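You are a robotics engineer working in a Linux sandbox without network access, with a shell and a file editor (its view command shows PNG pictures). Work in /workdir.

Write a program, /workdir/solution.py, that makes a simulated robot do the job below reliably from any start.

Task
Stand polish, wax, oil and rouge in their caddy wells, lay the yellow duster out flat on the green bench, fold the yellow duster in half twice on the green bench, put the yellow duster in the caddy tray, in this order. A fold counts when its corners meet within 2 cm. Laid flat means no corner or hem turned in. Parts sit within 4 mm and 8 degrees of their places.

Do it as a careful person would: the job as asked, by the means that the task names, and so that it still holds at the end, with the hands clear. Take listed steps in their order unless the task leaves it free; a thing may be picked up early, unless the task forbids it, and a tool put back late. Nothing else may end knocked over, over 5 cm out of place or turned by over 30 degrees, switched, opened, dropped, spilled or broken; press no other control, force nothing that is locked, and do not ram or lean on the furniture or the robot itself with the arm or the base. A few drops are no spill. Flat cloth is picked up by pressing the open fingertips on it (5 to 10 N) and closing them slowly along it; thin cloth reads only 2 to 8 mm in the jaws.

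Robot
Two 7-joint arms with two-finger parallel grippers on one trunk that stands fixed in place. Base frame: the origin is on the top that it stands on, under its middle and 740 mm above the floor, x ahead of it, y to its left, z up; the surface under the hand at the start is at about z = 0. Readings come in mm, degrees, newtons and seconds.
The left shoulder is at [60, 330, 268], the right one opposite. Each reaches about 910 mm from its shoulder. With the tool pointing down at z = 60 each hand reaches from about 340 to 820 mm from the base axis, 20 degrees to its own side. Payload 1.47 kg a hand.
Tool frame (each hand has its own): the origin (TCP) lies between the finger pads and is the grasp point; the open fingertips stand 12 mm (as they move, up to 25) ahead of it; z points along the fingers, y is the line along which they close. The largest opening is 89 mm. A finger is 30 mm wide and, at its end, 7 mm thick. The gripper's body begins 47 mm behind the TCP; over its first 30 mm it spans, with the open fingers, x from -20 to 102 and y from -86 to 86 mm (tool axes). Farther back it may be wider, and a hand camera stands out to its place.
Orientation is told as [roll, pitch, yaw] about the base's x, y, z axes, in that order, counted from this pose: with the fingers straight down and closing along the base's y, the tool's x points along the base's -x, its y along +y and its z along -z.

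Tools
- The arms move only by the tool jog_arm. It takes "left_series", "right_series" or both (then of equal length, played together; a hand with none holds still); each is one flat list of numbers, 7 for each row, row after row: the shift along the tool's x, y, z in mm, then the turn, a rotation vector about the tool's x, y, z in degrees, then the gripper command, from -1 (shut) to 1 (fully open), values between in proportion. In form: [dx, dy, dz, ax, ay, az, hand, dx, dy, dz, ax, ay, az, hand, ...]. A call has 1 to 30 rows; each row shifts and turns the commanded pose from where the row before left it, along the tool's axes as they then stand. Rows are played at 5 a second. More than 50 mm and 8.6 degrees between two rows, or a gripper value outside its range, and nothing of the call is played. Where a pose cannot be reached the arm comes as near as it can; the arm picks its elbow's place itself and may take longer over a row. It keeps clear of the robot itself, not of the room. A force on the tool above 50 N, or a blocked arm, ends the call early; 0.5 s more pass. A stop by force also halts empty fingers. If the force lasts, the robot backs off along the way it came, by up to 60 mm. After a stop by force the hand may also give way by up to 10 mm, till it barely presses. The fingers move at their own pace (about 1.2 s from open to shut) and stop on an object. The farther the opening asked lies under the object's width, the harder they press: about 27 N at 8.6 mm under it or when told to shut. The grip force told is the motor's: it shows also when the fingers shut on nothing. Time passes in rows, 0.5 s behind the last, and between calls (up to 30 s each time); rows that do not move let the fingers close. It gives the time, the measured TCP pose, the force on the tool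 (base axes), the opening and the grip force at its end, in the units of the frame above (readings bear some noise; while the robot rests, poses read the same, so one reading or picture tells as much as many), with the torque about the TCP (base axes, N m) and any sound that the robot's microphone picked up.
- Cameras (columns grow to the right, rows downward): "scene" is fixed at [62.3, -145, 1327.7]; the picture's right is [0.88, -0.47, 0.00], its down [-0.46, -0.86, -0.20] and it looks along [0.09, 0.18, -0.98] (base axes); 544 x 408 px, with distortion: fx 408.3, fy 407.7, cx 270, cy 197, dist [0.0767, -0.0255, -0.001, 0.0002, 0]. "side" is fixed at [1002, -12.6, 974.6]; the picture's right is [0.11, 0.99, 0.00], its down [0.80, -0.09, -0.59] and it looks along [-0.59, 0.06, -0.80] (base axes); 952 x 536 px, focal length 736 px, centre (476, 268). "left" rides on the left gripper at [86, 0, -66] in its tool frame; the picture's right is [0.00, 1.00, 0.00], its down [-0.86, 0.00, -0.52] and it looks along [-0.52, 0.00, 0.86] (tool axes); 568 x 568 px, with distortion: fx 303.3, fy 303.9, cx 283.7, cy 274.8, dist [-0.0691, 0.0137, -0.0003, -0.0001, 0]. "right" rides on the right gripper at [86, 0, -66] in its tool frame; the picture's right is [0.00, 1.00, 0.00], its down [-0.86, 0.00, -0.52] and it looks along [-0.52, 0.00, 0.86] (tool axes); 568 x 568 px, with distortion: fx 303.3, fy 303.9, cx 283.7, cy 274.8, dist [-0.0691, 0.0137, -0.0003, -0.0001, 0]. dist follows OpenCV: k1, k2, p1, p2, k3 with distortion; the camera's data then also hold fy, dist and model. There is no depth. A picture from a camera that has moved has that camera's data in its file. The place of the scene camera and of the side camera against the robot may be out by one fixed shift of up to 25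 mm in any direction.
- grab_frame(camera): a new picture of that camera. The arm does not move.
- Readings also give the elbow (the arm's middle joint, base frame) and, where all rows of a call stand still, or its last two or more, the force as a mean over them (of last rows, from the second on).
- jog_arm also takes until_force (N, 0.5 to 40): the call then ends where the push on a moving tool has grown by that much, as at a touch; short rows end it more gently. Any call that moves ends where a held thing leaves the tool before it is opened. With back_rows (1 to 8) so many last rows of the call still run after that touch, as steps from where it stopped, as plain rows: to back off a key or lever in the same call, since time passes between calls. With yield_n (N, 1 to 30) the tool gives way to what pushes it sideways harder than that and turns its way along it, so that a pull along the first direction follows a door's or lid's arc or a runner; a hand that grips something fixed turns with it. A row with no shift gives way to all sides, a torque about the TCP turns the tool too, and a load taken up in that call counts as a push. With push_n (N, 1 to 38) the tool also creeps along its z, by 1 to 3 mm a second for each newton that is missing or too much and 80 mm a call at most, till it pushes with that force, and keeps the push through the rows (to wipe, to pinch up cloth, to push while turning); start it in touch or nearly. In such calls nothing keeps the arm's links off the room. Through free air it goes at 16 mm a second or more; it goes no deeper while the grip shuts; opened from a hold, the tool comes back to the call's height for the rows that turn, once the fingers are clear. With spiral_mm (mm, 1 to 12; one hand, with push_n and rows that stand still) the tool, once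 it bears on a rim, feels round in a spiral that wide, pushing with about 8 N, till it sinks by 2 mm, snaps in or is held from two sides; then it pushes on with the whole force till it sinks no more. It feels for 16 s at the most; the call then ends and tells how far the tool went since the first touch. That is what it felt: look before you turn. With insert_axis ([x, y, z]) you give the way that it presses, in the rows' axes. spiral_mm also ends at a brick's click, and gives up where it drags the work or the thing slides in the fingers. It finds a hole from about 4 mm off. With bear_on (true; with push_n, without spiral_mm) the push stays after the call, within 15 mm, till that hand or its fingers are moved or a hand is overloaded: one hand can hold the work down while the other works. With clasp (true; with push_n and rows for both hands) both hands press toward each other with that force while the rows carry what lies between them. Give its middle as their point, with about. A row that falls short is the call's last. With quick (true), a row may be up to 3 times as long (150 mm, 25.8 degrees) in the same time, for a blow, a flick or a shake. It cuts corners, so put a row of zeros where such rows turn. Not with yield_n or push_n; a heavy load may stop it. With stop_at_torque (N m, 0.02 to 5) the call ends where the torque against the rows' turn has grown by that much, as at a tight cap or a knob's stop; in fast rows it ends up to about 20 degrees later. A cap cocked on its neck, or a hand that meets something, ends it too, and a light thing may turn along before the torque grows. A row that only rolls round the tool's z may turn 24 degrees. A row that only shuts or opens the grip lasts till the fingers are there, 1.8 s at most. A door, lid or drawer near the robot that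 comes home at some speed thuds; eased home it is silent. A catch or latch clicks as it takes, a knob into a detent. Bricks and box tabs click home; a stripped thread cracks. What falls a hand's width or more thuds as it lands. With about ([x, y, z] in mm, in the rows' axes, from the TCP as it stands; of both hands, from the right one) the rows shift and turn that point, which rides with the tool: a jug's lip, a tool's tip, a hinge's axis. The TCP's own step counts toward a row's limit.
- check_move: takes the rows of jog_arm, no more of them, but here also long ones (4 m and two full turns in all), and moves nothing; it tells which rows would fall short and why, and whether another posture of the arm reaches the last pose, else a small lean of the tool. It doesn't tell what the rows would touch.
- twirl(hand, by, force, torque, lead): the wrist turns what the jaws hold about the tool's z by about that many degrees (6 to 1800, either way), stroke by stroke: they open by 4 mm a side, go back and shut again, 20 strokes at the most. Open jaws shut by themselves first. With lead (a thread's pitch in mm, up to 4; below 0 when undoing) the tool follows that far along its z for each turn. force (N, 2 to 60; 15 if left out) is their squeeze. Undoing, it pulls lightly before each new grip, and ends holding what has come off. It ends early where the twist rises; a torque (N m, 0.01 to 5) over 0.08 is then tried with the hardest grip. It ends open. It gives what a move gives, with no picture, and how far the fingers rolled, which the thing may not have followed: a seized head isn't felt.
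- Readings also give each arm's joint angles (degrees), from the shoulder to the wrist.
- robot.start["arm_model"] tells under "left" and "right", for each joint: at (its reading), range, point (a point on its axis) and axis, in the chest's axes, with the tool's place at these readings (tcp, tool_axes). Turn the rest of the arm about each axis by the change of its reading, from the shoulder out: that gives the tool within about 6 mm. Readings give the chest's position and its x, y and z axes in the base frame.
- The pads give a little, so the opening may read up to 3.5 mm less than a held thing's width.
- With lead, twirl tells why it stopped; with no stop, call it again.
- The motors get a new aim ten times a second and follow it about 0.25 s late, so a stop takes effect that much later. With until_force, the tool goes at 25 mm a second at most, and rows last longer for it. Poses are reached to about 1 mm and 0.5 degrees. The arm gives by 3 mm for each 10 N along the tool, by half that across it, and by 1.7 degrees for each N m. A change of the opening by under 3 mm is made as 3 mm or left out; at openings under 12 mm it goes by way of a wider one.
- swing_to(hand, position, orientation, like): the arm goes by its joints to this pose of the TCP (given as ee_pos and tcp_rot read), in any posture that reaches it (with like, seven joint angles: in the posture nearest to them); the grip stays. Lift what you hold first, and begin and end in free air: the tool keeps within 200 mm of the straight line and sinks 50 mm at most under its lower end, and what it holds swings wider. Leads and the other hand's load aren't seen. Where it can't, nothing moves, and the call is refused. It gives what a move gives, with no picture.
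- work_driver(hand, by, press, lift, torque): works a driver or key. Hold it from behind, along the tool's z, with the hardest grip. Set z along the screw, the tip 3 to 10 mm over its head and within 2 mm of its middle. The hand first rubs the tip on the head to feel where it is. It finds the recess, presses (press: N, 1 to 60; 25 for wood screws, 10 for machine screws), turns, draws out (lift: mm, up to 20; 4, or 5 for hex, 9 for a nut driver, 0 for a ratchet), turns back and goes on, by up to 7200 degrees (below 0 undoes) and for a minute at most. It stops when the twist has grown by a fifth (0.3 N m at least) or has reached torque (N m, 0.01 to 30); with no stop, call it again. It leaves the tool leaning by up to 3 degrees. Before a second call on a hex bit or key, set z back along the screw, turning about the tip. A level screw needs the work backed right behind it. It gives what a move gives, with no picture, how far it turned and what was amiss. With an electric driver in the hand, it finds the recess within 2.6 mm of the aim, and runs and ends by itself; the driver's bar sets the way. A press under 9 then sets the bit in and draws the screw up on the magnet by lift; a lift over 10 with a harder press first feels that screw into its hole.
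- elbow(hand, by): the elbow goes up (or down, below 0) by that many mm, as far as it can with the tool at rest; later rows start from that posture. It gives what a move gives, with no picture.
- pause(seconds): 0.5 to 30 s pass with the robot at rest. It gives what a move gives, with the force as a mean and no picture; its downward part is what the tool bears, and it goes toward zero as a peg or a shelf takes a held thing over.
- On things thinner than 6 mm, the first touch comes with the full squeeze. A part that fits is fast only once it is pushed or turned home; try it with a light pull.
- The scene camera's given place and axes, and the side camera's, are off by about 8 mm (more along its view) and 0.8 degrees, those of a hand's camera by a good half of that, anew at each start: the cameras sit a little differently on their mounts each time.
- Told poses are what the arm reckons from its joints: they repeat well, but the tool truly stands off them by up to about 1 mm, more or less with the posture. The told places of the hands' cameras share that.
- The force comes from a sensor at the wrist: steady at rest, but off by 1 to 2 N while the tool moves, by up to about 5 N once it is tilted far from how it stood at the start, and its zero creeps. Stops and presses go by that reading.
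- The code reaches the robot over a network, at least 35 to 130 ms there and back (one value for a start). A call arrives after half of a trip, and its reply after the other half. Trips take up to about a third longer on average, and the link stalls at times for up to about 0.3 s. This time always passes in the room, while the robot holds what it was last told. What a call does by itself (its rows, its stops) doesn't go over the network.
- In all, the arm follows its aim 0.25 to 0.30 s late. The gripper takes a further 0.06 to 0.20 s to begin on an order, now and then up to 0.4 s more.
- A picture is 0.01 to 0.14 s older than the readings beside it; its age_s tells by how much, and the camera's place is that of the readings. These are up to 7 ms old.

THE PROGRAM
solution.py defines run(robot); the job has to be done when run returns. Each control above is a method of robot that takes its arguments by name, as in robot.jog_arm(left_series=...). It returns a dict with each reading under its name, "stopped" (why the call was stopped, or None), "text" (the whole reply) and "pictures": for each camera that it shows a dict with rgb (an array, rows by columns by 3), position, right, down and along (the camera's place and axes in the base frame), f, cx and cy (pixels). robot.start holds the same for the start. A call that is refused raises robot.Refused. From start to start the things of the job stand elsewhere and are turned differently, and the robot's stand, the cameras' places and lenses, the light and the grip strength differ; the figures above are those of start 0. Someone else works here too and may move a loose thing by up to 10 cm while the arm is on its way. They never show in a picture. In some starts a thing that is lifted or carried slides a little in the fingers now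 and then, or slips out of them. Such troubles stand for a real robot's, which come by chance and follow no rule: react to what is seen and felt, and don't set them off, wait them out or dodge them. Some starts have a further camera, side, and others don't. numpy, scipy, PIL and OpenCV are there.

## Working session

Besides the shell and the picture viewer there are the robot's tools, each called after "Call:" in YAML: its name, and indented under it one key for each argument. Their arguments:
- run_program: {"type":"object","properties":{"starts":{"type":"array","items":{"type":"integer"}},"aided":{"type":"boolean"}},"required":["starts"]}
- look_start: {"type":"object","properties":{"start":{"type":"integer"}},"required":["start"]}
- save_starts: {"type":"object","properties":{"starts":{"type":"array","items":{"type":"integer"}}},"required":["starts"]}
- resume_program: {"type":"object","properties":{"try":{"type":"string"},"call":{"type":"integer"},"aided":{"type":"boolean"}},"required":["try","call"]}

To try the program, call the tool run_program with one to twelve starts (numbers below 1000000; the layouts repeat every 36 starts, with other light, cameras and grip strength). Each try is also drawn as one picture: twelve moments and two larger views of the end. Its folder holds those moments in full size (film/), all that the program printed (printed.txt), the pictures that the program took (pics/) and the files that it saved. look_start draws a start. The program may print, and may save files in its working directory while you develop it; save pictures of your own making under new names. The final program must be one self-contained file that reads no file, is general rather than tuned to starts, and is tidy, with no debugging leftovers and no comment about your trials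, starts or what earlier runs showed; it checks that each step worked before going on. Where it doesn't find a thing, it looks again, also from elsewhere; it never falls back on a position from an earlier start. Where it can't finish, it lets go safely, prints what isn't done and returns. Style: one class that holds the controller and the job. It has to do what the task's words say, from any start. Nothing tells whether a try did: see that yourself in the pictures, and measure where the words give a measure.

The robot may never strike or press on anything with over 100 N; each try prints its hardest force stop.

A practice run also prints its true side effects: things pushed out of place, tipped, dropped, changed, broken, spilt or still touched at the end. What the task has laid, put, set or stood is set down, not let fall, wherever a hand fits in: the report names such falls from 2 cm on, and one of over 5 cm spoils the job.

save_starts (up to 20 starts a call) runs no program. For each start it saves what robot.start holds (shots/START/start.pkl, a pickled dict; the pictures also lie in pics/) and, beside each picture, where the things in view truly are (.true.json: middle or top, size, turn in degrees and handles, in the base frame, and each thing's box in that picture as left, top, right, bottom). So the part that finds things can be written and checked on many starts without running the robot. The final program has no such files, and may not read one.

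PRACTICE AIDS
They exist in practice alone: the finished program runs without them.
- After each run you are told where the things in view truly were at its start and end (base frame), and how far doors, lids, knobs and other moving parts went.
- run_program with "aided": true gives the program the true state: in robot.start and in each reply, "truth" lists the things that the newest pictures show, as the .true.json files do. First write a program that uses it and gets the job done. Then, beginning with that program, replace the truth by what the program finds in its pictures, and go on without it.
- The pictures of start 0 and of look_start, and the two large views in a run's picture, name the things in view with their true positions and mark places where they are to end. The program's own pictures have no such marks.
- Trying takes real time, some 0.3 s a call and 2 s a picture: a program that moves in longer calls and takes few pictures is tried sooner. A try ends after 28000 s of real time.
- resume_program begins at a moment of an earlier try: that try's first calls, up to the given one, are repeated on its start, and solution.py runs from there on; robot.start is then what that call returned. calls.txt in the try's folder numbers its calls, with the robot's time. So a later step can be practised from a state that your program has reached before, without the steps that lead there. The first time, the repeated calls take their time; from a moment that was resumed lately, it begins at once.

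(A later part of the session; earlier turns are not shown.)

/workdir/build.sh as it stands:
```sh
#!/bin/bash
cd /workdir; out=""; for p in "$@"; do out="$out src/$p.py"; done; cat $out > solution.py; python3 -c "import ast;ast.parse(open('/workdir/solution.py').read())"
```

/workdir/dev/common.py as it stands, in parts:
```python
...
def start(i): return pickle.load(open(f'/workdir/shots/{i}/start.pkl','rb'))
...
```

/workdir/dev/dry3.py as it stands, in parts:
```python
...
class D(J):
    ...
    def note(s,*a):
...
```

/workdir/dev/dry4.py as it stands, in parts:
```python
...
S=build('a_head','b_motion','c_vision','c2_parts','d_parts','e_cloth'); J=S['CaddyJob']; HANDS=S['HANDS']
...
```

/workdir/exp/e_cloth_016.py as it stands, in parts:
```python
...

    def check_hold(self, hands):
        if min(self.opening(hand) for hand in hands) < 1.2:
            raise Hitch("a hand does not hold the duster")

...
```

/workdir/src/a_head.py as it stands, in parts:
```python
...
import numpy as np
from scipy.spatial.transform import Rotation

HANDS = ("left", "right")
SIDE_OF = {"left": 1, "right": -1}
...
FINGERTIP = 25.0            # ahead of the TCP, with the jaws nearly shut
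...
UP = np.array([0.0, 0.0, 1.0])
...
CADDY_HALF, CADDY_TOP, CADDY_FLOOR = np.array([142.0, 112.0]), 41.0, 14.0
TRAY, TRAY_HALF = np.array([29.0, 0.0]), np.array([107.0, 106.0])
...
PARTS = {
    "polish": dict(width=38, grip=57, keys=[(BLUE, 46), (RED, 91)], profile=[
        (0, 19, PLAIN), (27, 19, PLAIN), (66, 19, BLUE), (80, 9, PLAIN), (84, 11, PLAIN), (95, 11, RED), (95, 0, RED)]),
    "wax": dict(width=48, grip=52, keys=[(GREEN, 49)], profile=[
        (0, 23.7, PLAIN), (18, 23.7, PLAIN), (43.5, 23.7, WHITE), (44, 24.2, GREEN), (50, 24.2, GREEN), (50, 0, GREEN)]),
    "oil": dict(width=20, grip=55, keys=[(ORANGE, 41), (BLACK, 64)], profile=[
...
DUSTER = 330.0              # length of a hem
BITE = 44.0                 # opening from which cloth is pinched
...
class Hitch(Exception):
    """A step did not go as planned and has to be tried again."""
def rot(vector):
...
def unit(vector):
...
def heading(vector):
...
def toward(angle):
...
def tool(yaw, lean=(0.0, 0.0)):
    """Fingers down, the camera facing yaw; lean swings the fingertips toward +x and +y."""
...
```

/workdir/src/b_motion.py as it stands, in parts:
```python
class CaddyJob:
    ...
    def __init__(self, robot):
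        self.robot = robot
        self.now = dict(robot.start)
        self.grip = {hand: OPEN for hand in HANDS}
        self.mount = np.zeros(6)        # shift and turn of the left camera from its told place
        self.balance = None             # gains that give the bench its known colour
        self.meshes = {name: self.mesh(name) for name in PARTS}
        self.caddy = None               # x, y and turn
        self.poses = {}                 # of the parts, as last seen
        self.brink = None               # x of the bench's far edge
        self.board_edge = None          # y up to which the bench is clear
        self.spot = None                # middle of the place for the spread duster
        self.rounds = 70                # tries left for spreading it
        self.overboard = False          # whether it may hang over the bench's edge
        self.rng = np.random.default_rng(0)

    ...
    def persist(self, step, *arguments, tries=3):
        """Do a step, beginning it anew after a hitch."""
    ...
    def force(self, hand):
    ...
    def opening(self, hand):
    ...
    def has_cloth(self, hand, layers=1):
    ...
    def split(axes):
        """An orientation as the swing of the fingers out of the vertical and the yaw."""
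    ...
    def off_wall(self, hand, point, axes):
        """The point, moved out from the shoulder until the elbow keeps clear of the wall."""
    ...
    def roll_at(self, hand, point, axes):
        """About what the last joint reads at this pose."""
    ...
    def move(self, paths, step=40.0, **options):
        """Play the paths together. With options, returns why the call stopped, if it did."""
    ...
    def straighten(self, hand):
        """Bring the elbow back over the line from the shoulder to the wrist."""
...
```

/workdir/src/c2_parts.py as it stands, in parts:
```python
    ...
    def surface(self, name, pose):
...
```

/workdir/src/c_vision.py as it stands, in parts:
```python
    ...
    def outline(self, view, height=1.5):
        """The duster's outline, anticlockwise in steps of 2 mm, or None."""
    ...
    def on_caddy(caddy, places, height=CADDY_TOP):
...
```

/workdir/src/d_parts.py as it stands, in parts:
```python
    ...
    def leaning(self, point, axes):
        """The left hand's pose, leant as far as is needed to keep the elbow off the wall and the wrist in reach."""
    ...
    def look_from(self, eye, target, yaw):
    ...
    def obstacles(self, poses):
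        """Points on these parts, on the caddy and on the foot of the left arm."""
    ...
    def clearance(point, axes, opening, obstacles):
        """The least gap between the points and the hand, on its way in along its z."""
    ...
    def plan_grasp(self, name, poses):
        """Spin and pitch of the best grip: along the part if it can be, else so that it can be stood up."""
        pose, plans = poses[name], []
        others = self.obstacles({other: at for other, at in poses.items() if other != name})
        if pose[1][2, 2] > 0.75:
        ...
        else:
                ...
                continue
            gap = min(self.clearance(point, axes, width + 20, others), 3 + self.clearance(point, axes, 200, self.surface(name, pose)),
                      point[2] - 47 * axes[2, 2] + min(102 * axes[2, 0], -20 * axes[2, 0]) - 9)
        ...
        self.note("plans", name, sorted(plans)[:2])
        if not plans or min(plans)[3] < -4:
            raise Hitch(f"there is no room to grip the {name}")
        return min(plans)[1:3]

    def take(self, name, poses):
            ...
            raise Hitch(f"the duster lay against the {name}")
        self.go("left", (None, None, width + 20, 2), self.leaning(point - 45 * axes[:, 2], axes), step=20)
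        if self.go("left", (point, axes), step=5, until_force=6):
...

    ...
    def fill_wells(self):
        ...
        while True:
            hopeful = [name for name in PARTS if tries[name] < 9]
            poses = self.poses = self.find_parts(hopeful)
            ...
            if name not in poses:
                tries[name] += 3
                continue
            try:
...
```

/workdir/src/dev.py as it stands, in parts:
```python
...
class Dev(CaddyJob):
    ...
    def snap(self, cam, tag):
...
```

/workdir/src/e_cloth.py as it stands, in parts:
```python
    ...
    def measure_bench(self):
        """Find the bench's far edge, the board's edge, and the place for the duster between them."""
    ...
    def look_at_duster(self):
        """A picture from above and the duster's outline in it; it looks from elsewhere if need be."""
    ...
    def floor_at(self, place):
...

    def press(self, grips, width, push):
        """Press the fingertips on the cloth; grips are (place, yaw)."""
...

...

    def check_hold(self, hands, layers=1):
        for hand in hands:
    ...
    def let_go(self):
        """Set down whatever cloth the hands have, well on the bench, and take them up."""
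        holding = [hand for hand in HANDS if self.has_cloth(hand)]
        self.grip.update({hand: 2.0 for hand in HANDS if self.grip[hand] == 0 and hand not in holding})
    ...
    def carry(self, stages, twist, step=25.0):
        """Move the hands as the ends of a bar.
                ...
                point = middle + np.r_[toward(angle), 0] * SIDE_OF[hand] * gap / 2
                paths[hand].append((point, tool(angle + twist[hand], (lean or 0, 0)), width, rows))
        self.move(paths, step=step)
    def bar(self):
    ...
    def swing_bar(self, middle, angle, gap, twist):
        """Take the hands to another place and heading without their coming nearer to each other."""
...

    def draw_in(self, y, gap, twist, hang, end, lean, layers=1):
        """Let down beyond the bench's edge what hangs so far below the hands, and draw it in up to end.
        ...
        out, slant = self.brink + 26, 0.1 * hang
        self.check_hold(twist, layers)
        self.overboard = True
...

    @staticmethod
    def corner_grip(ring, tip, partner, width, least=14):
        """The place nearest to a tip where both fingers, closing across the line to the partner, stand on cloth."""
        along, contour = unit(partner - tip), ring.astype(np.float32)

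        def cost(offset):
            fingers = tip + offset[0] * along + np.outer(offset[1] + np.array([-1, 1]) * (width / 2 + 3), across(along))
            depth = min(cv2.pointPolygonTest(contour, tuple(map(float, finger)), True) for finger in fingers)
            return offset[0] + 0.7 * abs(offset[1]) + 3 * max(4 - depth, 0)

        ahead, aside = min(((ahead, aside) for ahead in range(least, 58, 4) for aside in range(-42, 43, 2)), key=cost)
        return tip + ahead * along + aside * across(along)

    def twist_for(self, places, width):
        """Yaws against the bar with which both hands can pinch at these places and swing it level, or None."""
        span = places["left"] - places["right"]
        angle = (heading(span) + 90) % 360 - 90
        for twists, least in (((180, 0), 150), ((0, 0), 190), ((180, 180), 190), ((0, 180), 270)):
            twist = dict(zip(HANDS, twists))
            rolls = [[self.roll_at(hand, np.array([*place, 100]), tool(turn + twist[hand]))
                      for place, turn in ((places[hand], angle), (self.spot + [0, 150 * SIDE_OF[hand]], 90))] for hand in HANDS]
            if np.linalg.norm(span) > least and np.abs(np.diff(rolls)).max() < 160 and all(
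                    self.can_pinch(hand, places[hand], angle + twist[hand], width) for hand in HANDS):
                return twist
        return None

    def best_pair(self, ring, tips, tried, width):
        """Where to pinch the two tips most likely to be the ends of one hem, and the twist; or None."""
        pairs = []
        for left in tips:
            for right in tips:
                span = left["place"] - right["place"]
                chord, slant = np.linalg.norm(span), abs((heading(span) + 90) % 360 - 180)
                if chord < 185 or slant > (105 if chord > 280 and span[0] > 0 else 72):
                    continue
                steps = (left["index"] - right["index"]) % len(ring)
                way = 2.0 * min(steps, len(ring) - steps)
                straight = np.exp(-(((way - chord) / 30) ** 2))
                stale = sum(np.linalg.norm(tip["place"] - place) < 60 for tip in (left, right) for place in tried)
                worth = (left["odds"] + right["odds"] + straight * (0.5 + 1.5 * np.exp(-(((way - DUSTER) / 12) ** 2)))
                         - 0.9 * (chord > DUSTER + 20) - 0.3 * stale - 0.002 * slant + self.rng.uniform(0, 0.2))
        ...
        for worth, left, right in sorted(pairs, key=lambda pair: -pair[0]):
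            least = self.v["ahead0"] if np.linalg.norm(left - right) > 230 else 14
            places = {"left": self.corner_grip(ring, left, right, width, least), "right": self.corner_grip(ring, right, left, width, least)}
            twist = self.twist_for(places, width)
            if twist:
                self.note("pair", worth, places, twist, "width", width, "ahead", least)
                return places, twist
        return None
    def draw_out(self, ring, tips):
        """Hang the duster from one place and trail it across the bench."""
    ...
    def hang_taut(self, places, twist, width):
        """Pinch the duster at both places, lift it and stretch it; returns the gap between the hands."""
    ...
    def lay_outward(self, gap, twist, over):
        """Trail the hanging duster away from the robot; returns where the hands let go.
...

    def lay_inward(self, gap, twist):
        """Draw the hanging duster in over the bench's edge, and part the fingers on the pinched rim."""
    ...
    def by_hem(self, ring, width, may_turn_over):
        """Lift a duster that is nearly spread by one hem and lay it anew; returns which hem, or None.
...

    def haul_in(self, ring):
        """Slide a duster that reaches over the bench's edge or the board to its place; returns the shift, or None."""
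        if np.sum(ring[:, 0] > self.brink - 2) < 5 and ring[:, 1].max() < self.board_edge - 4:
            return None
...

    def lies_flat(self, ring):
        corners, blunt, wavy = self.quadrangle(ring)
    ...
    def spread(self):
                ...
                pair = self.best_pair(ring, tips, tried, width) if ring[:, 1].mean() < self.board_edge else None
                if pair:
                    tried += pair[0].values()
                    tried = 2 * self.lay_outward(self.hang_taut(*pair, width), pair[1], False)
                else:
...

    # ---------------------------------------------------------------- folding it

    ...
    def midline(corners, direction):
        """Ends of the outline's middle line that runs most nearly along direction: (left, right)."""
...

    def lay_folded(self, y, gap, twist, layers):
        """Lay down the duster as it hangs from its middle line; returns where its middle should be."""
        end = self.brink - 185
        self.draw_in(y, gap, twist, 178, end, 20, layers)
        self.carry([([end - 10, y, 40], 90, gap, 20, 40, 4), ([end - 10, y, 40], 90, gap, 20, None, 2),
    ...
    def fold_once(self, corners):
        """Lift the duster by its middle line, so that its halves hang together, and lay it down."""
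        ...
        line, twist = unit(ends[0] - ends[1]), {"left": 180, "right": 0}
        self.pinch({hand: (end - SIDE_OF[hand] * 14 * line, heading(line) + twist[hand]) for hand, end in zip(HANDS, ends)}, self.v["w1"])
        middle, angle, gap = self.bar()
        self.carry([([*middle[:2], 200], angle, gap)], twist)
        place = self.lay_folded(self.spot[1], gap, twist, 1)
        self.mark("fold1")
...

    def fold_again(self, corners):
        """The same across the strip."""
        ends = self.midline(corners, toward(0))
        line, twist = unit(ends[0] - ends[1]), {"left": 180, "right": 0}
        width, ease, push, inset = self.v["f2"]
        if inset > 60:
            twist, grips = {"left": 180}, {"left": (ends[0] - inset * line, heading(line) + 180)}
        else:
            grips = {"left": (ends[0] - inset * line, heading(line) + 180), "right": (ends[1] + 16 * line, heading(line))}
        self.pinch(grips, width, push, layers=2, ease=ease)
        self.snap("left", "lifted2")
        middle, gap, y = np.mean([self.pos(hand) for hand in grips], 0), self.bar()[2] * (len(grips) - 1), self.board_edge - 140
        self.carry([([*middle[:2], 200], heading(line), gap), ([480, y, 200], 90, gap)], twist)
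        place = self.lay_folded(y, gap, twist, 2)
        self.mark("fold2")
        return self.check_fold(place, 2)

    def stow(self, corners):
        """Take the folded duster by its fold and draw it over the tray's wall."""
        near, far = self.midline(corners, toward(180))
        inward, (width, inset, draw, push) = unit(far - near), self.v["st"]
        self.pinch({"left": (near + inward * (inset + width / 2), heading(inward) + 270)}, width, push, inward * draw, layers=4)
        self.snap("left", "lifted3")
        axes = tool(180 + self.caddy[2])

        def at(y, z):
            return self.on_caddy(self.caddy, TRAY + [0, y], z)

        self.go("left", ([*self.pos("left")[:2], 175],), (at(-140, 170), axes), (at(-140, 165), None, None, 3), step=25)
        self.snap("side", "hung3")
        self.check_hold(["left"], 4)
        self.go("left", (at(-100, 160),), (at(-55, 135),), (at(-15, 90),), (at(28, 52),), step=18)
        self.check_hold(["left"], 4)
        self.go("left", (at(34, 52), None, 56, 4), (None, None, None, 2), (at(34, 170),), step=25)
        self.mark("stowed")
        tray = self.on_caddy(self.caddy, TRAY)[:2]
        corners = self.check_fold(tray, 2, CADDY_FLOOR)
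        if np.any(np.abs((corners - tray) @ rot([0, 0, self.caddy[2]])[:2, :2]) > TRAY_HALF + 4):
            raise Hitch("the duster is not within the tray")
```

View /workdir/viz/a.png

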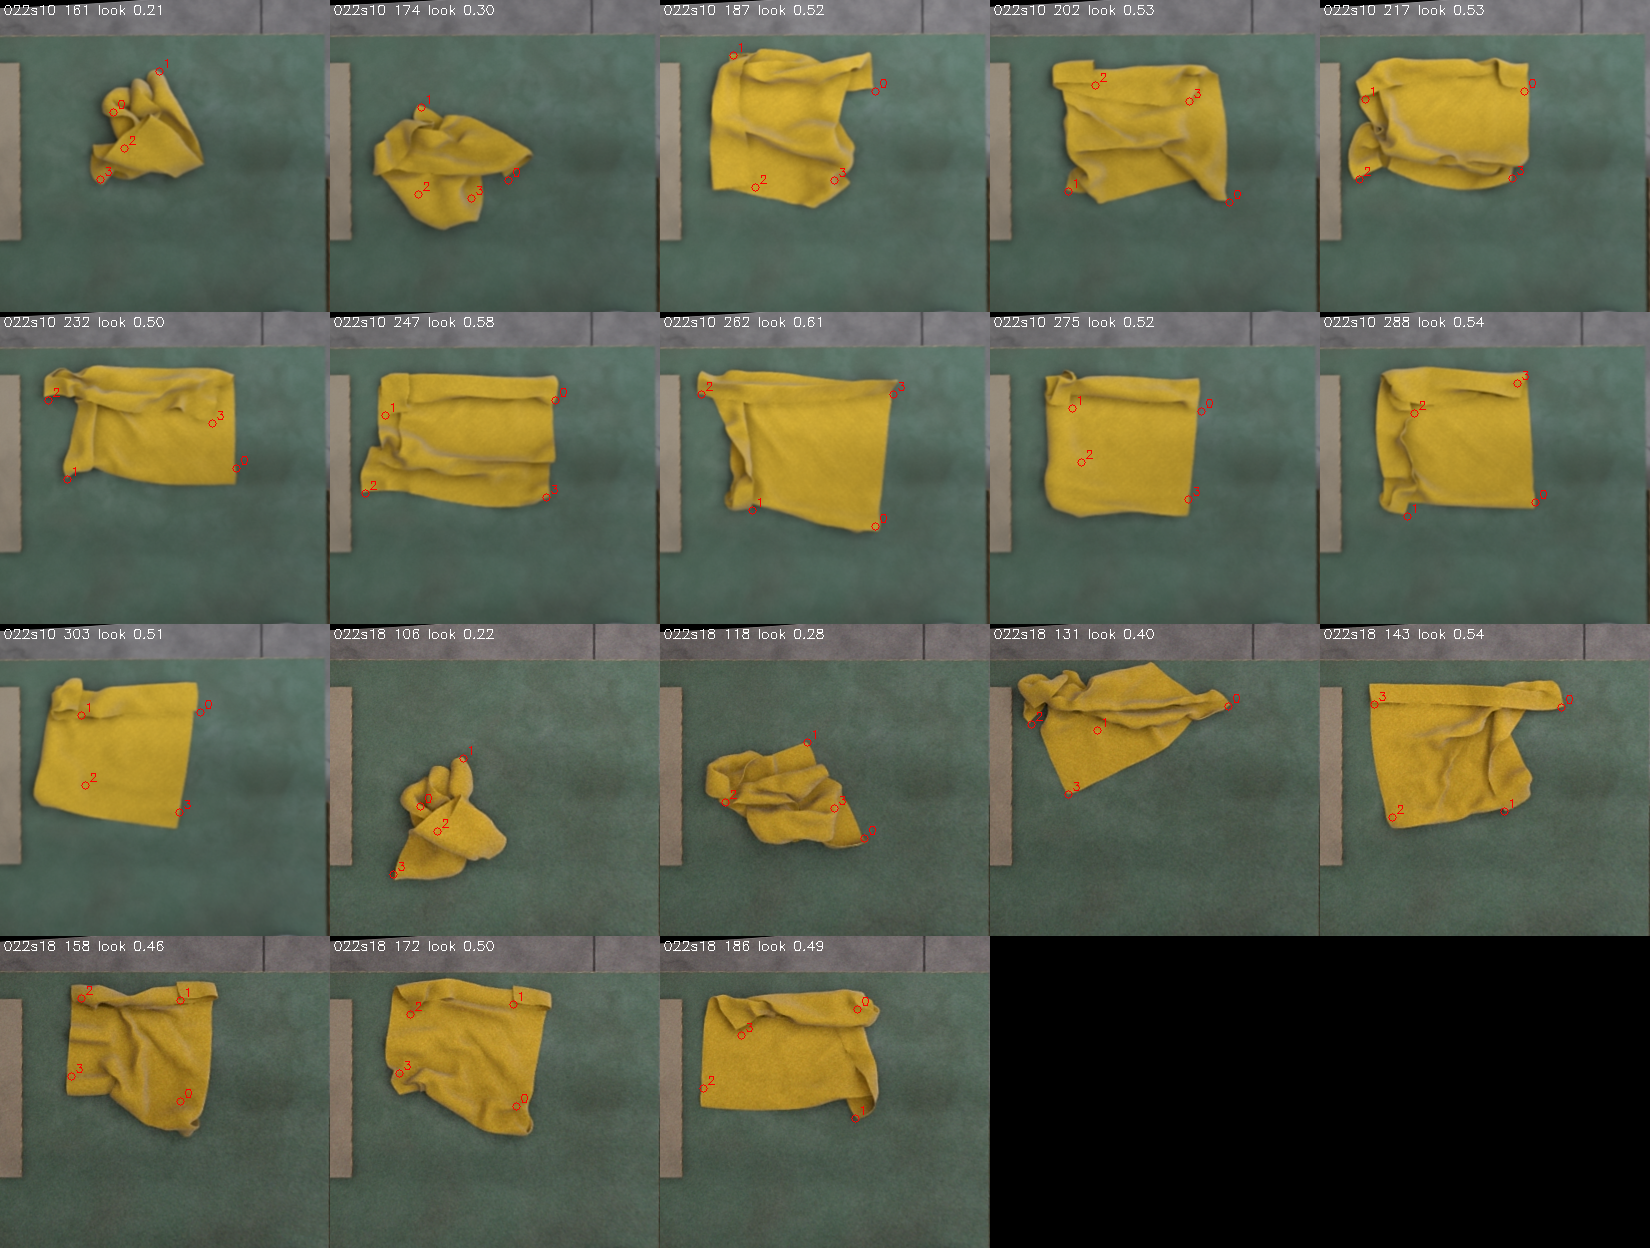

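```bash
cd /workdir; cp src/e_cloth.py exp/e_cloth_022.py; cp src/d_parts.py exp/d_parts_022.py; python3 - <<'E'
import re
p='src/d_parts.py'; s=open(p).read()
s=s.replace('''        if not plans or min(plans)[3] < -4:
            raise Hitch(f"there is no room to grip the {name}")
        return min(plans)[1:3]
''','''        if not plans or min(plans)[3] < self.rng.uniform(-3, 1):
            if pose[1][2, 2] < 0.75:
                self.nudge(name, pose, others)
            raise Hitch(f"there was no room to grip the {name}")
        return min(plans)[1:3]

    def nudge(self, name, pose, others):
        """Draw a lying part away from what hems it in, with the fingertips astride its top."""
        body, tree = self.surface(name, pose), cKDTree(others[:, :2])
        way = max(toward(np.arange(0, 360, 30)).T, key=lambda way: sum(tree.query(body[:, :2] + far * way)[0].min() for far in (6, 14, 24)))
        point, width = np.r_[(pose[0] + 35 * pose[1][:, 2])[:2], body[:, 2].max() + FINGERTIP], max(PARTS[name]["width"] - 18, 4)
        axes = min((tool(heading(pose[1][:, 2]) + turn) for turn in (0, 180)), key=lambda axes: abs(self.roll_at("left", point, axes)))
        self.note("nudge", name, point, way)
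        self.go("left", (*self.leaning([*point[:2], 240], axes), width), self.leaning(point + 12 * UP, axes))
        self.go("left", (self.pos("left") - 36 * UP,), step=3, until_force=3)
        self.go("left", (self.pos("left") + [*(28 * way), 0],), (None, None, None, 2), step=4, push_n=4)
        self.go("left", (self.pos("left") + 15 * UP,), step=4, yield_n=30)
''')
s=s.replace("self.clearance(point, axes, width + 20, others)","self.clearance(point, axes, width + 15, others)")
s=s.replace('(None, None, width + 20, 2), self.leaning(point - 45','(None, None, width + 15, 2), self.leaning(point - 45')
s=s.replace("tries[name] < 9","tries[name] < 12").replace("tries[name] += 3","tries[name] += 4")
open(p,'w').write(s)
p='src/a_head.py'; s=open(p).read()
s=s.replace("from scipy.spatial.transform","from scipy.spatial import cKDTree\nfrom scipy.spatial.transform")
open(p,'w').write(s)

p='src/e_cloth.py'; s=open(p).read()
def cut(a,b,new):
    global s
    i=s.index(a); k=s.index(b,i) if b else len(s)
    s=s[:i]+new+s[k:]
cut("    def press(self","    def check_hold",'''    def press(self, grips, width, push, lean=(0, 0)):
        """Press the fingertips on the cloth; grips are (place, yaw)."""
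        floor = {hand: self.floor_at(place) for hand, (place, _) in grips.items()}
        self.move({hand: [(self.off_wall(hand, [*place, 130 + 3 * floor[hand]], tool(yaw)), tool(yaw, lean), width)]
                   for hand, (place, yaw) in grips.items()})
        for hand in grips:
            self.straighten(hand)
        self.move({hand: [([*place, floor[hand] + 68],), ([*place, floor[hand] + 48],)] for hand, (place, _) in grips.items()})
        self.move({hand: [([*place, floor[hand] + FINGERTIP + 4],)] for hand, (place, _) in grips.items()}, step=4, until_force=6)
        self.move({hand: [(None, None, None, 3)] for hand in grips}, push_n=push)

    def pinch(self, grips, width, push=9):
        """Press the open fingertips on the cloth, shut them and lift a little."""
        self.press(grips, width, push)
        self.shut(grips, push)

    def shut(self, hands, push, shift=(0, 0), rows=6):
        if self.move({hand: [(self.pos(hand) + [*shift, 0], None, 0, rows), (None, None, None, 3)] for hand in hands}, push_n=push):
            self.move({hand: [(None, None, 0, 5)] for hand in hands}, push_n=push)
        self.note("pinched", [(hand, self.pos(hand), self.force(hand), self.opening(hand)) for hand in hands])
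        self.check_hold(hands)
        self.move({hand: [(self.pos(hand) + 35 * UP,)] for hand in hands}, yield_n=30)
        self.note("lifted", [self.opening(hand) for hand in hands])
        self.check_hold(hands)

''')
s=s.replace('''            least = self.v["ahead0"] if np.linalg.norm(left - right) > 230 else 14
            places = {"left": self.corner_grip(ring, left, right, width, least), "right": self.corner_grip(ring, right, left, width, least)}''','''            places = {"left": self.corner_grip(ring, left, right, width), "right": self.corner_grip(ring, right, left, width)}''').replace('''"width", width, "ahead", least)
                return places''','''"width", width)
                return places''')
cut("    def lay_inward","    def haul_in",'''    def by_hem(self, ring, width, last):
        """Lift a duster that lies roughly square by its near or its left hem and lay it anew; returns which, or None.

        What is turned in falls out if it hangs free, so the fuller hem is taken, and rather not the same twice.
        """
        corners, _, wavy = self.quadrangle(ring)
        if wavy > 50 or self.cover(ring) < 0.45:
            return None
        corners = np.roll(corners, -np.argmax((corners + np.roll(corners, -1, 0))[:, 1]), 0)
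        blunt = np.linalg.norm(ring[:, None] - corners, axis=2).min(0)
        hems = {"left": [0, 1], "near": [1, 2]}
        length = {name: np.linalg.norm(np.subtract(*corners[ends])) for name, ends in hems.items()}
        worth = {name: length[name] - 2 * blunt[ends].sum() - 25 * last[-2:].count(name) + self.rng.uniform(0, 15) for name, ends in hems.items()}
        name, other = sorted(hems, key=worth.get, reverse=True)
        places = {hand: self.corner_grip(ring, *corners[hems[name]][::SIDE_OF[hand]], width, 44 if length[name] > 270 else 14) for hand in HANDS}
        twist = self.twist_for(places, width)
        if not twist:
            return None
        self.note("pair", name, places, twist, "width", width, length, worth)
        gap = self.hang_taut(places, twist, width)
        self.lay_outward(gap, twist, gap < 330 and length[other] > 205)
        return name

''')
s=s.replace('''        if np.sum(ring[:, 0] > self.brink - 2) < 5 and ring[:, 1].max() < self.board_edge - 4:''','''        if np.sum(ring[:, 0] > self.brink - 2) < 5 and (ring[:, 1].max() < self.board_edge - 4 or self.cover(ring) < 0.6):''')
cut("    def lies_flat","    # ---------------------------------------------------------------- folding",'''    @staticmethod
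    def cover(ring):
        return cv2.contourArea(ring.astype(np.float32)) / DUSTER**2

    def lies_flat(self, ring):
        corners, blunt, wavy = self.quadrangle(ring)
        sides = np.linalg.norm(corners - np.roll(corners, 1, 0), axis=1)
        self.note("flat?", corners, sides, "blunt", blunt, "wavy", wavy, "cover", 100 * self.cover(ring))
        on_bench = np.all(ring.max(0) < [self.brink + 6, self.board_edge + 2])
        return on_bench and self.cover(ring) > 1 and sides.min() > DUSTER - 4 and blunt < 10.5 and wavy < 12

    def spread(self):
        """Lay the duster out flat; returns its outline."""
        tried, hems, covers = [], [], []
        while self.rounds > 0:
            self.rounds -= 1
            try:
                self.mark("look")
                view, ring = self.look_at_duster()
                for _ in range(2):
                    shift = self.haul_in(ring)
                    if shift is None:
                        break
                    tried = [place + shift for place in tried]
                    self.mark("hauled")
                    view, ring = self.look_at_duster()
                if self.lies_flat(ring):
                    return ring
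                covers.append(self.cover(ring))
                stuck = len(covers) > 5 and max(covers[-5:]) < min(max(covers[:-5]) + 0.04, 0.75)
                width = self.rng.choice([BITE, BITE + 8])
                hems.append(None if stuck else self.by_hem(ring, width, hems))
                if hems[-1]:
                    continue
                tips = self.tips(view, ring)
                pair = None if stuck or ring[:, 1].mean() > self.board_edge else self.best_pair(ring, tips, tried, width)
                if pair:
                    tried = 2 * self.lay_outward(self.hang_taut(*pair, width), pair[1], False)
                else:
                    tried, covers = [], []
                    self.draw_out(ring, tips)
            except Hitch as hitch:
                self.note("HITCH", hitch)
                self.persist(self.let_go)
        raise Hitch("the duster would not lie flat")

''')
s=s.replace('''                if pair:
                    tried = 2 *''','''                if pair:
                    tried += pair[0].values()
                    tried = 2 *''')
s=s.replace("def draw_in(self, y, gap, twist, hang, end, lean, layers=1):","def draw_in(self, y, gap, twist, hang, end, lean):").replace("self.check_hold(twist, layers)","self.check_hold(twist)")
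s=s.replace("def lay_folded(self, y, gap, twist, layers):","def lay_folded(self, y, gap, twist):").replace("178, end, 20, layers)","178, end, 20)").replace("self.lay_folded(self.spot[1], gap, twist, 1)","self.lay_folded(self.spot[1], gap, twist)").replace('self.v["w1"]','52')
cut("    def fold_again",None,'''    def fold_again(self, corners):
        """The same across the strip."""
        ends = self.midline(corners, toward(0))
        line, twist = unit(ends[0] - ends[1]), {"left": 180, "right": 0}
        width, push, inset = self.v["f2"]
        self.pinch({"left": (ends[0] - inset * line, heading(line) + 180), "right": (ends[1] + 18 * line, heading(line))}, width, push)
        self.snap("left", "lifted2")
        (middle, angle, gap), y = self.bar(), self.board_edge - 140
        self.carry([([*middle[:2], 205], angle, gap)], twist)
        self.swing_bar(np.array([480, y, 205]), 90, gap, twist)
        self.note("hanging", [self.opening(hand) for hand in HANDS])
        place = self.lay_folded(y, gap, twist)
        self.mark("fold2")
        return self.check_fold(place, 2)

    def stow(self, corners):
        """Take the folded duster by its fold and draw it over the tray's wall."""
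        near, far = self.midline(corners, toward(180))
        inward, (width, push, lean) = unit(far - near), self.v["st"]
        self.press({"left": (near + inward * (width / 2 - 6), heading(inward) + 270)}, width, push, lean * inward)
        self.snap("left", "pressed3")
        self.shut(["left"], push, inward * (width - 8) / 2, 12)
        self.snap("left", "lifted3")
        axes = tool(180 + self.caddy[2])

        def at(y, z):
            return self.on_caddy(self.caddy, TRAY + [0, y], z)

        self.go("left", ([*self.pos("left")[:2], 175],), (at(-140, 170), axes), (at(-140, 165), None, None, 3), step=25)
        self.note("hanging", self.opening("left"))
        self.snap("side", "hung3")
        self.check_hold(["left"])
        self.go("left", (at(-100, 155),), (at(-55, 125),), (at(-10, 85),), (at(36, 50),), step=18)
        self.check_hold(["left"])
        self.snap("side", "laid3")
        self.go("left", (at(58, 50), None, 52, 6), (None, None, None, 2), (at(58, 170),), step=25)
        self.mark("stowed")
        tray = self.on_caddy(self.caddy, TRAY)[:2]
        corners = self.check_fold(tray, 2, CADDY_FLOOR)
        if np.any(np.abs((corners - tray) @ rot([0, 0, self.caddy[2]])[:2, :2]) > TRAY_HALF + 4):
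            raise Hitch("the duster is not within the tray")
''')
open(p,'w').write(s)
E
cat > src/xb.py <<'E'
FULL = dict(polish='brass polish bottle', wax='wax tin', oil='small oil bottle', rouge='red rouge bar')
class TimeUp(Exception): pass
class X(Dev):
    limit = 2100
    def mark(self, tag):
        self.tag = tag
        if tag == "look" and time.time() - self.t0 > self.limit: raise TimeUp
    def picture(self):
        v = Dev.picture(self); key = self.tag.split("_")[0]
        if key in FULL:
            t = self.tr(FULL[key])
            if t: self.note("PART", self.tag, t["centre"], t["yaw"], t["tilt"])
        elif key not in ("survey", "obl") and self.tr("duster"):
            t = self.tr("duster"); c = np.array(t["own_corners"])
            self.note("TRUE", self.tag, c.astype(int), t["top_z"], 100 * t["lies_open"], "max", np.linalg.norm(c - c[:, None], axis=2).max())
        return v
    def check_fold(self, place, folds, floor=0.0):
        tag = self.tag
        if folds == 2:
            self.tag = "obl_" + tag
            try: self.look_from([place[0] - 40, place[1] + 190 * (-1 if floor else 1), 230], [*place, floor], 90 if floor else 270)
            except Hitch as e: self.note("obl", e)
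            self.tag = tag
        try: return Dev.check_fold(self, place, folds, floor)
        except Hitch as e:
            t = self.tr("duster"); c = np.array(t["own_corners"]) if t else None
            if folds == 2 and not floor and t and np.linalg.norm(c - c[:, None], axis=2).max() < 45 and hasattr(self, "last"):
                self.note("HITCH", "ignored", e); return self.last
            raise
    def quadrangle(self, ring):
        r = Dev.quadrangle(ring); self.last = r[0]; return r
E
cat > src/x8.py <<'E'
def run(robot):
    j = X(robot); j.rng = rng = np.random.default_rng(int(robot.start["pictures"]["left"]["rgb"].sum()))
    pick = lambda *a: a[rng.integers(len(a))]
    try: j.note("MISSING", j.persist(j.fill_wells))
    except Hitch as e: j.note("FAILED", e)
    j.measure_bench()
    try:
        while True:
            j.v = dict(f2=pick((50, 19, 16), (46, 24, 16), (50, 19, 4), (50, 10, 16)), st=pick((66, 7, 2), (66, 7, 4), (60, 10, 2)))
            j.note("VARIANT", j.v); j.rounds = 30
            try:
                ring = j.spread()
                j.note("FLAT")
                j.stow(j.fold_again(j.fold_once(j.quadrangle(ring)[0])))
                j.note("STOWED")
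            except Hitch as e:
                j.note("CYCLE HITCH", e)
                try: j.persist(j.let_go)
                except Hitch as e: j.note("FAILED", e); break
    except TimeUp: pass
E
./build.sh a_head b_motion c_vision c2_parts d_parts e_cloth dev xb x8; cat dev/dry6.py; grep -n "LAYERS_READ\|layers" src/*.py | grep -v "^src/x"
```

```text
from dry4 import *
for edge in (120,70):
    r=Dry(); j=J(r); j.note=j.mark=j.snap=lambda *a:None; j.v=dict(ahead=46,ahead0=30,w1=50,rel='press',f2=(60,36,19,16),st=(52,6,26,20))
    j.caddy=np.array([400,edge+231,0.]); j.brink=598; j.board_edge=edge; j.spot=np.array([584,edge-35])-165
    j.poses={n:(j.on_caddy(j.caddy,S['WELLS'][n],14),np.eye(3)) for n in S['PARTS']}
    j.picture=lambda:None
    def cf(place,folds,floor=0.):
        j.look_from([place[0] - 20, place[1] + 20 * (folds == 1), floor + (440, 320)[folds - 1]], [*place, floor], 180)
        return square(place,0,168,335 if folds==1 else 168)[0]
    j.check_fold=cf
    home=lambda: j.look_from([j.spot[0]-15,j.spot[1]+100,560],[j.spot[0]-15,j.spot[1],0],180)
    for turn in (0,8,-8):
        P,ring=square(j.spot,turn)
        r.tag='hem %d'%turn; home(); print(j.by_hem(ring,52,True))
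        P2,ring2=square(j.spot,turn,260,335); r.tag='hemn %d'%turn; home(); print(j.by_hem(ring2,52,True))
        for f2 in ((60,36,19,16),(60,36,19,84)):
            j.v['f2']=f2
            r.tag='f1 %d'%turn; home(); c=j.fold_once(P); r.tag='f2'; c=j.fold_again(c); r.tag='stow'; j.stow(c)
    for k,v in r.warn.items(): print(k,len(v),v[0],max(v,key=lambda w:w[2]))
src/a_head.py:48:LAYERS_READ = {1: 1.0, 2: 2.9, 4: 4.2}      # least opening with so many layers doubled in the jaws
src/b_motion.py:52:    def has_cloth(self, hand, layers=1):
src/b_motion.py:53:        return self.grip[hand] == 0 and LAYERS_READ[layers] < self.opening(hand) < 20
src/e_cloth.py:65:    def check_hold(self, hands, layers=1):
src/e_cloth.py:67:            if not self.has_cloth(hand, layers):
src/e_cloth.py:337:        """Look at the folded duster; returns its corners if its layers lie on one another."""
```

```bash
cd /workdir; python3 - <<'E'
p='src/a_head.py'; s=open(p).read()
s=s.replace("LAYERS_READ = {1: 1.0, 2: 2.9, 4: 4.2}      # least opening with so many layers doubled in the jaws\n","")
open(p,'w').write(s)
p='src/b_motion.py'; s=open(p).read()
s=s.replace("def has_cloth(self, hand, layers=1):","def has_cloth(self, hand):").replace("LAYERS_READ[layers] < self.opening(hand) < 20","1 < self.opening(hand) < 20")
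open(p,'w').write(s)
p='src/e_cloth.py'; s=open(p).read()
s=s.replace("def check_hold(self, hands, layers=1):","def check_hold(self, hands):").replace("self.has_cloth(hand, layers)","self.has_cloth(hand)")
open(p,'w').write(s)
p='dev/dry6.py'; s=open(p).read()
s=s.replace("f2=(60,36,19,16),st=(52,6,26,20)","f2=(50,19,16),st=(66,7,2)").replace("j.by_hem(ring,52,True)","j.by_hem(ring,52,['near'])").replace("j.by_hem(ring2,52,True)","j.by_hem(ring2,52,['left'])").replace("((60,36,19,16),(60,36,19,84))","((50,19,16),(50,19,4))")
s+='''    for nm,at,yaw in (('polish',(479,edge+270,33),-61),('oil',(335,edge+140,24),0),('wax',(300,edge+95,33),10)):
        pose=(np.array(at,float),S['rot']([0,0,yaw])@S['rot']([0,90,0])); r.tag='nudge'+nm; home(); j.note=print
        j.nudge(nm,pose,j.obstacles({})); print(j.plan_grasp.__name__)
    for k,v in r.warn.items():
        if 'nudge' in str(k): print(k,len(v),v[0])
'''
open(p,'w').write(s)
E
./build.sh a_head b_motion c_vision c2_parts d_parts e_cloth dev xb x8; cd dev; python3 dry6.py 2>&1 | cut -c1-220
```

```text
left
near
left
near
left
near
('f2', 'right') 18 ([422.0, -95.0, 205.0], 94, 400, 170) ([428.0, -96.0, 205.0], 93, 404, 170)
nudge polish [495.96833671 359.38831025  77.        ] [-1.0000000e+00  1.2246468e-16]
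plan_grasp
nudge oil [370. 260.  59.] [0.5       0.8660254]
plan_grasp
nudge wax [334.46827136 221.07768622  82.2       ] [-1.8369702e-16 -1.0000000e+00]
plan_grasp
left
near
left
near
left
near
('f2', 'right') 12 ([411.0, -139.0, 205.0], 98, 373, -169) ([422.0, -145.0, 205.0], 96, 378, 171)
nudge polish [495.96833671 309.38831025  77.        ] [-1.0000000e+00  1.2246468e-16]
plan_grasp
nudge oil [370. 210.  59.] [0.5       0.8660254]
plan_grasp
nudge wax [334.46827136 171.07768622  82.2       ] [-1.8369702e-16 -1.0000000e+00]
plan_grasp
```

```bash
cd /workdir; python3 - <<'E'
p='src/e_cloth.py'; s=open(p).read()
s=s.replace('''    def press(self, grips, width, push, lean=(0, 0)):
        """Press the fingertips on the cloth; grips are (place, yaw)."""
        floor = {hand: self.floor_at(place) for hand, (place, _) in grips.items()}
        self.move({hand: [(self.off_wall(hand, [*place, 130 + 3 * floor[hand]], tool(yaw)), tool(yaw, lean), width)]
                   for hand, (place, yaw) in grips.items()})
''','''    def cloth_axes(self, hand, yaw, lean=(0, 0)):
        return tool(yaw, lean) @ rot([0, self.splay * (hand == "right"), 0])

    def press(self, grips, width, push, lean=(0, 0), splay=0):
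        """Press the fingertips on the cloth; grips are (place, yaw)."""
        floor, self.splay = {hand: self.floor_at(place) for hand, (place, _) in grips.items()}, splay
        self.move({hand: [(self.off_wall(hand, [*place, 130 + 3 * floor[hand]], tool(yaw)), self.cloth_axes(hand, yaw, lean), width)]
                   for hand, (place, yaw) in grips.items()})
''')
s=s.replace('''    def pinch(self, grips, width, push=9):
        """Press the open fingertips on the cloth, shut them and lift a little."""
        self.press(grips, width, push)''','''    def pinch(self, grips, width, push=9, splay=0):
        """Press the open fingertips on the cloth, shut them and lift a little."""
        self.press(grips, width, push, splay=splay)''')
s=s.replace("paths[hand].append((point, tool(angle + twist[hand], (lean or 0, 0)), width, rows))","paths[hand].append((point, self.cloth_axes(hand, angle + twist[hand], (lean or 0, 0)), width, rows))")
s=s.replace('''        line, twist = unit(ends[0] - ends[1]), {"left": 180, "right": 0}
        width, push, inset = self.v["f2"]
        self.pinch({"left": (ends[0] - inset * line, heading(line) + 180), "right": (ends[1] + 18 * line, heading(line))}, width, push)
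''','''        line, twist = unit(ends[0] - ends[1]), {"left": 180, "right": 180}
        width, push, inset = self.v["f2"]
        self.pinch({"left": (ends[0] - inset * line, heading(line) + 180), "right": (ends[1] + 16 * line, heading(line) + 180)}, width, push, 16)
''')
open(p,'w').write(s)
p='src/a_head.py'; s=open(p).read()
s=s.replace('''        self.rng = np''','''        self.splay = 0                  # pitch of the right hand that keeps its camera off the left
        self.rng = np''')
open(p,'w').write(s)
E
./build.sh a_head b_motion c_vision c2_parts d_parts e_cloth dev xb x8; cd dev; python3 dry6.py 2>&1 | grep -v "^nudge\|^plan\|^left\|^near"| cut -c1-220; cat dry4.py | head -60; python3 -c "
from common import *
m=start(0)['arm_model']['right']; print([j['range'] for j in m['joints']] if 'joints' in m else m)"
```

```text
"""Kinematic dry run of the cloth primitives on synthetic outlines."""
from load_sol import *
S=build('a_head','b_motion','c_vision','c2_parts','d_parts','e_cloth'); J=S['CaddyJob']; HANDS=S['HANDS']
class Dry:
    class Refused(Exception): pass
    def __init__(s):
        s.start=start(0); s.now=dict(s.start); s.warn={}; s.tag=''
    def jog_arm(s,until_force=None,**kw):
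        for h in HANDS:
            if h+'_series' not in kw: continue
            p=np.array(s.now[h+'_ee_pos']);R=Rotation.from_euler('xyz',s.now[h+'_tcp_rot'],degrees=True).as_matrix()@DOWN
            rows=np.reshape(kw[h+'_series'],(-1,7)); assert len(rows)<=30
            if until_force==2.5: rows=rows[:2]
            j7=s.now[h+'_joint angles'][6]
            for r in rows:
                assert np.linalg.norm(r[:3])<=50 and np.linalg.norm(r[3:6])<=8.6,r
                p=p+R@r[:3];R=R@rot(r[3:6])
                az,lean,reach=J.arm_shape(h,p,R); lean=J.elbow_lean(J,h,p,R); roll=J.roll_at(J,h,p,R)
                if lean>124 or reach>636 or reach<138 or abs(roll)>168: s.warn.setdefault((s.tag,h),[]).append((p.round().tolist(),round(lean),round(reach),round(roll)))
            s.now[h+'_joint angles']=[-S['SIDE_OF'][h]*az,0,0,0,0,0,roll]
            s.now[h+'_ee_pos']=p.tolist();s.now[h+'_tcp_rot']=Rotation.from_matrix(R@DOWN).as_euler('xyz',degrees=True).tolist();s.now[h+'_opening']=max(7,(rows[-1,6]+1)*44.35)
        s.now['stopped']=None
        return dict(s.now)
    def elbow(s,**k): return dict(s.now)
def square(c,turn,a=335,b=335):
    R=rot([0,0,turn])[:2,:2]; P=np.array([[-a,-b],[a,-b],[a,b],[-a,b]])/2@R.T+c
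    return P,np.concatenate([np.linspace(p,q,int(np.linalg.norm(p-q)/2),endpoint=False) for p,q in zip(P,np.roll(P,-1,0))])
if __name__=='__main__':
  for edge in (120,70):
    r=Dry(); j=J(r); j.note=j.mark=j.snap=lambda *a:None; j.v=dict(ahead=14,w1=50,in2=13,inset=10)
    j.caddy=np.array([400,edge+231,0.]); j.brink=598; j.board_edge=edge; j.spot=np.array([584,edge-35])-165
    j.poses={n:(j.on_caddy(j.caddy,S['WELLS'][n],14),np.eye(3)) for n in S['PARTS']}
    j.picture=lambda:None
    def cf(place,folds,floor=0.):
        j.look_from([place[0] - 20, place[1] + 20 * (folds == 1), floor + (440, 320)[folds - 1]], [*place, floor], 180)
        return square(place,0,335 if folds==1 else 168,168)[0]
    j.check_fold=cf
    home=lambda: j.look_from([j.spot[0]-15,j.spot[1]+100,560],[j.spot[0]-15,j.spot[1],0],180)
    for turn in (0,8,-8):
        P,ring=square(j.spot,turn)
        for k,nm in enumerate(('right','far','left','near')):
          for a,b in ((P[k],P[(k+1)%4]),(P[(k+1)%4],P[k])):
            pl={'left':j.corner_grip(ring,a,b,54),'right':j.corner_grip(ring,b,a,54)}; ang=(S['heading'](a-b)+90)%360-90
            if not -20<ang<200: continue
            tw=j.twist_for(pl,54); print(edge,turn,nm,round(ang),tw)
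            if tw: r.tag='spread %d %s'%(turn,nm); home(); j.spread_once(ring,pl,tw,54)
        r.tag='haul%d'%turn; home(); P2,ring2=square(j.spot+[100,10],turn); ring2[:,0]=np.minimum(ring2[:,0],600); print('haul',j.haul_in(ring2))
        r.tag='f1 %d'%turn; home(); c=j.fold_once(P); r.tag='f2'; c=j.fold_again(c); r.tag='stow'; j.stow(c)
    r.tag='fetch'; home(); P,ring=square(j.caddy[:2]+[29,0],0,168,168)
    j.draw_out(ring,[dict(place=P[k],edges=[S['unit'](P[k-1]-P[k]),S['unit'](P[(k+1)%4]-P[k])],odds=.5) for k in range(4)])
    for k,v in r.warn.items(): print(k,len(v),v[0],max(v,key=lambda w:w[2]))
{'at': [48.33, -16.0, -10.22, 116.5, -2.86, 79.27, -140.93], 'range': [[-175.0, 175.0], [-116.0, 118.0], [-175.0, 175.0], [-3.0, 181.0], [-175.0, 175.0], [-95.0, 178.0], [-175.0, 175.0]], 'point': [[60.0, -330.0, 0.0], [60.0, -330.0, 0.0], [6.3, -390.3, 281.7], [46.3, -359.4, 295.9], [321.3, -141.4, 308.2], [321.3, -141.4, 308.2], [380.4, -93.6, 211.2]], 'axis': [[0.0, 0.0, 1.0], [-0.747, 0.6648, 0.0], [-0.1833, -0.2059, 0.9613], [-0.6217, 0.7817, 0.0489], [0.7632, 0.6187, -0.1862], [-0.6297, 0.7768, 0.0], [0.0001, 0.0, -1.0]], 'slides': [False, False, False, False, False, False, False], 'tcp': [380.4, -93.6, 61.4], 'tool_axes': [[-1.0, 0.0006, -0.0001], [0.0006, 1.0, 0.0], [0.0001, 0.0, -1.0]]}
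```

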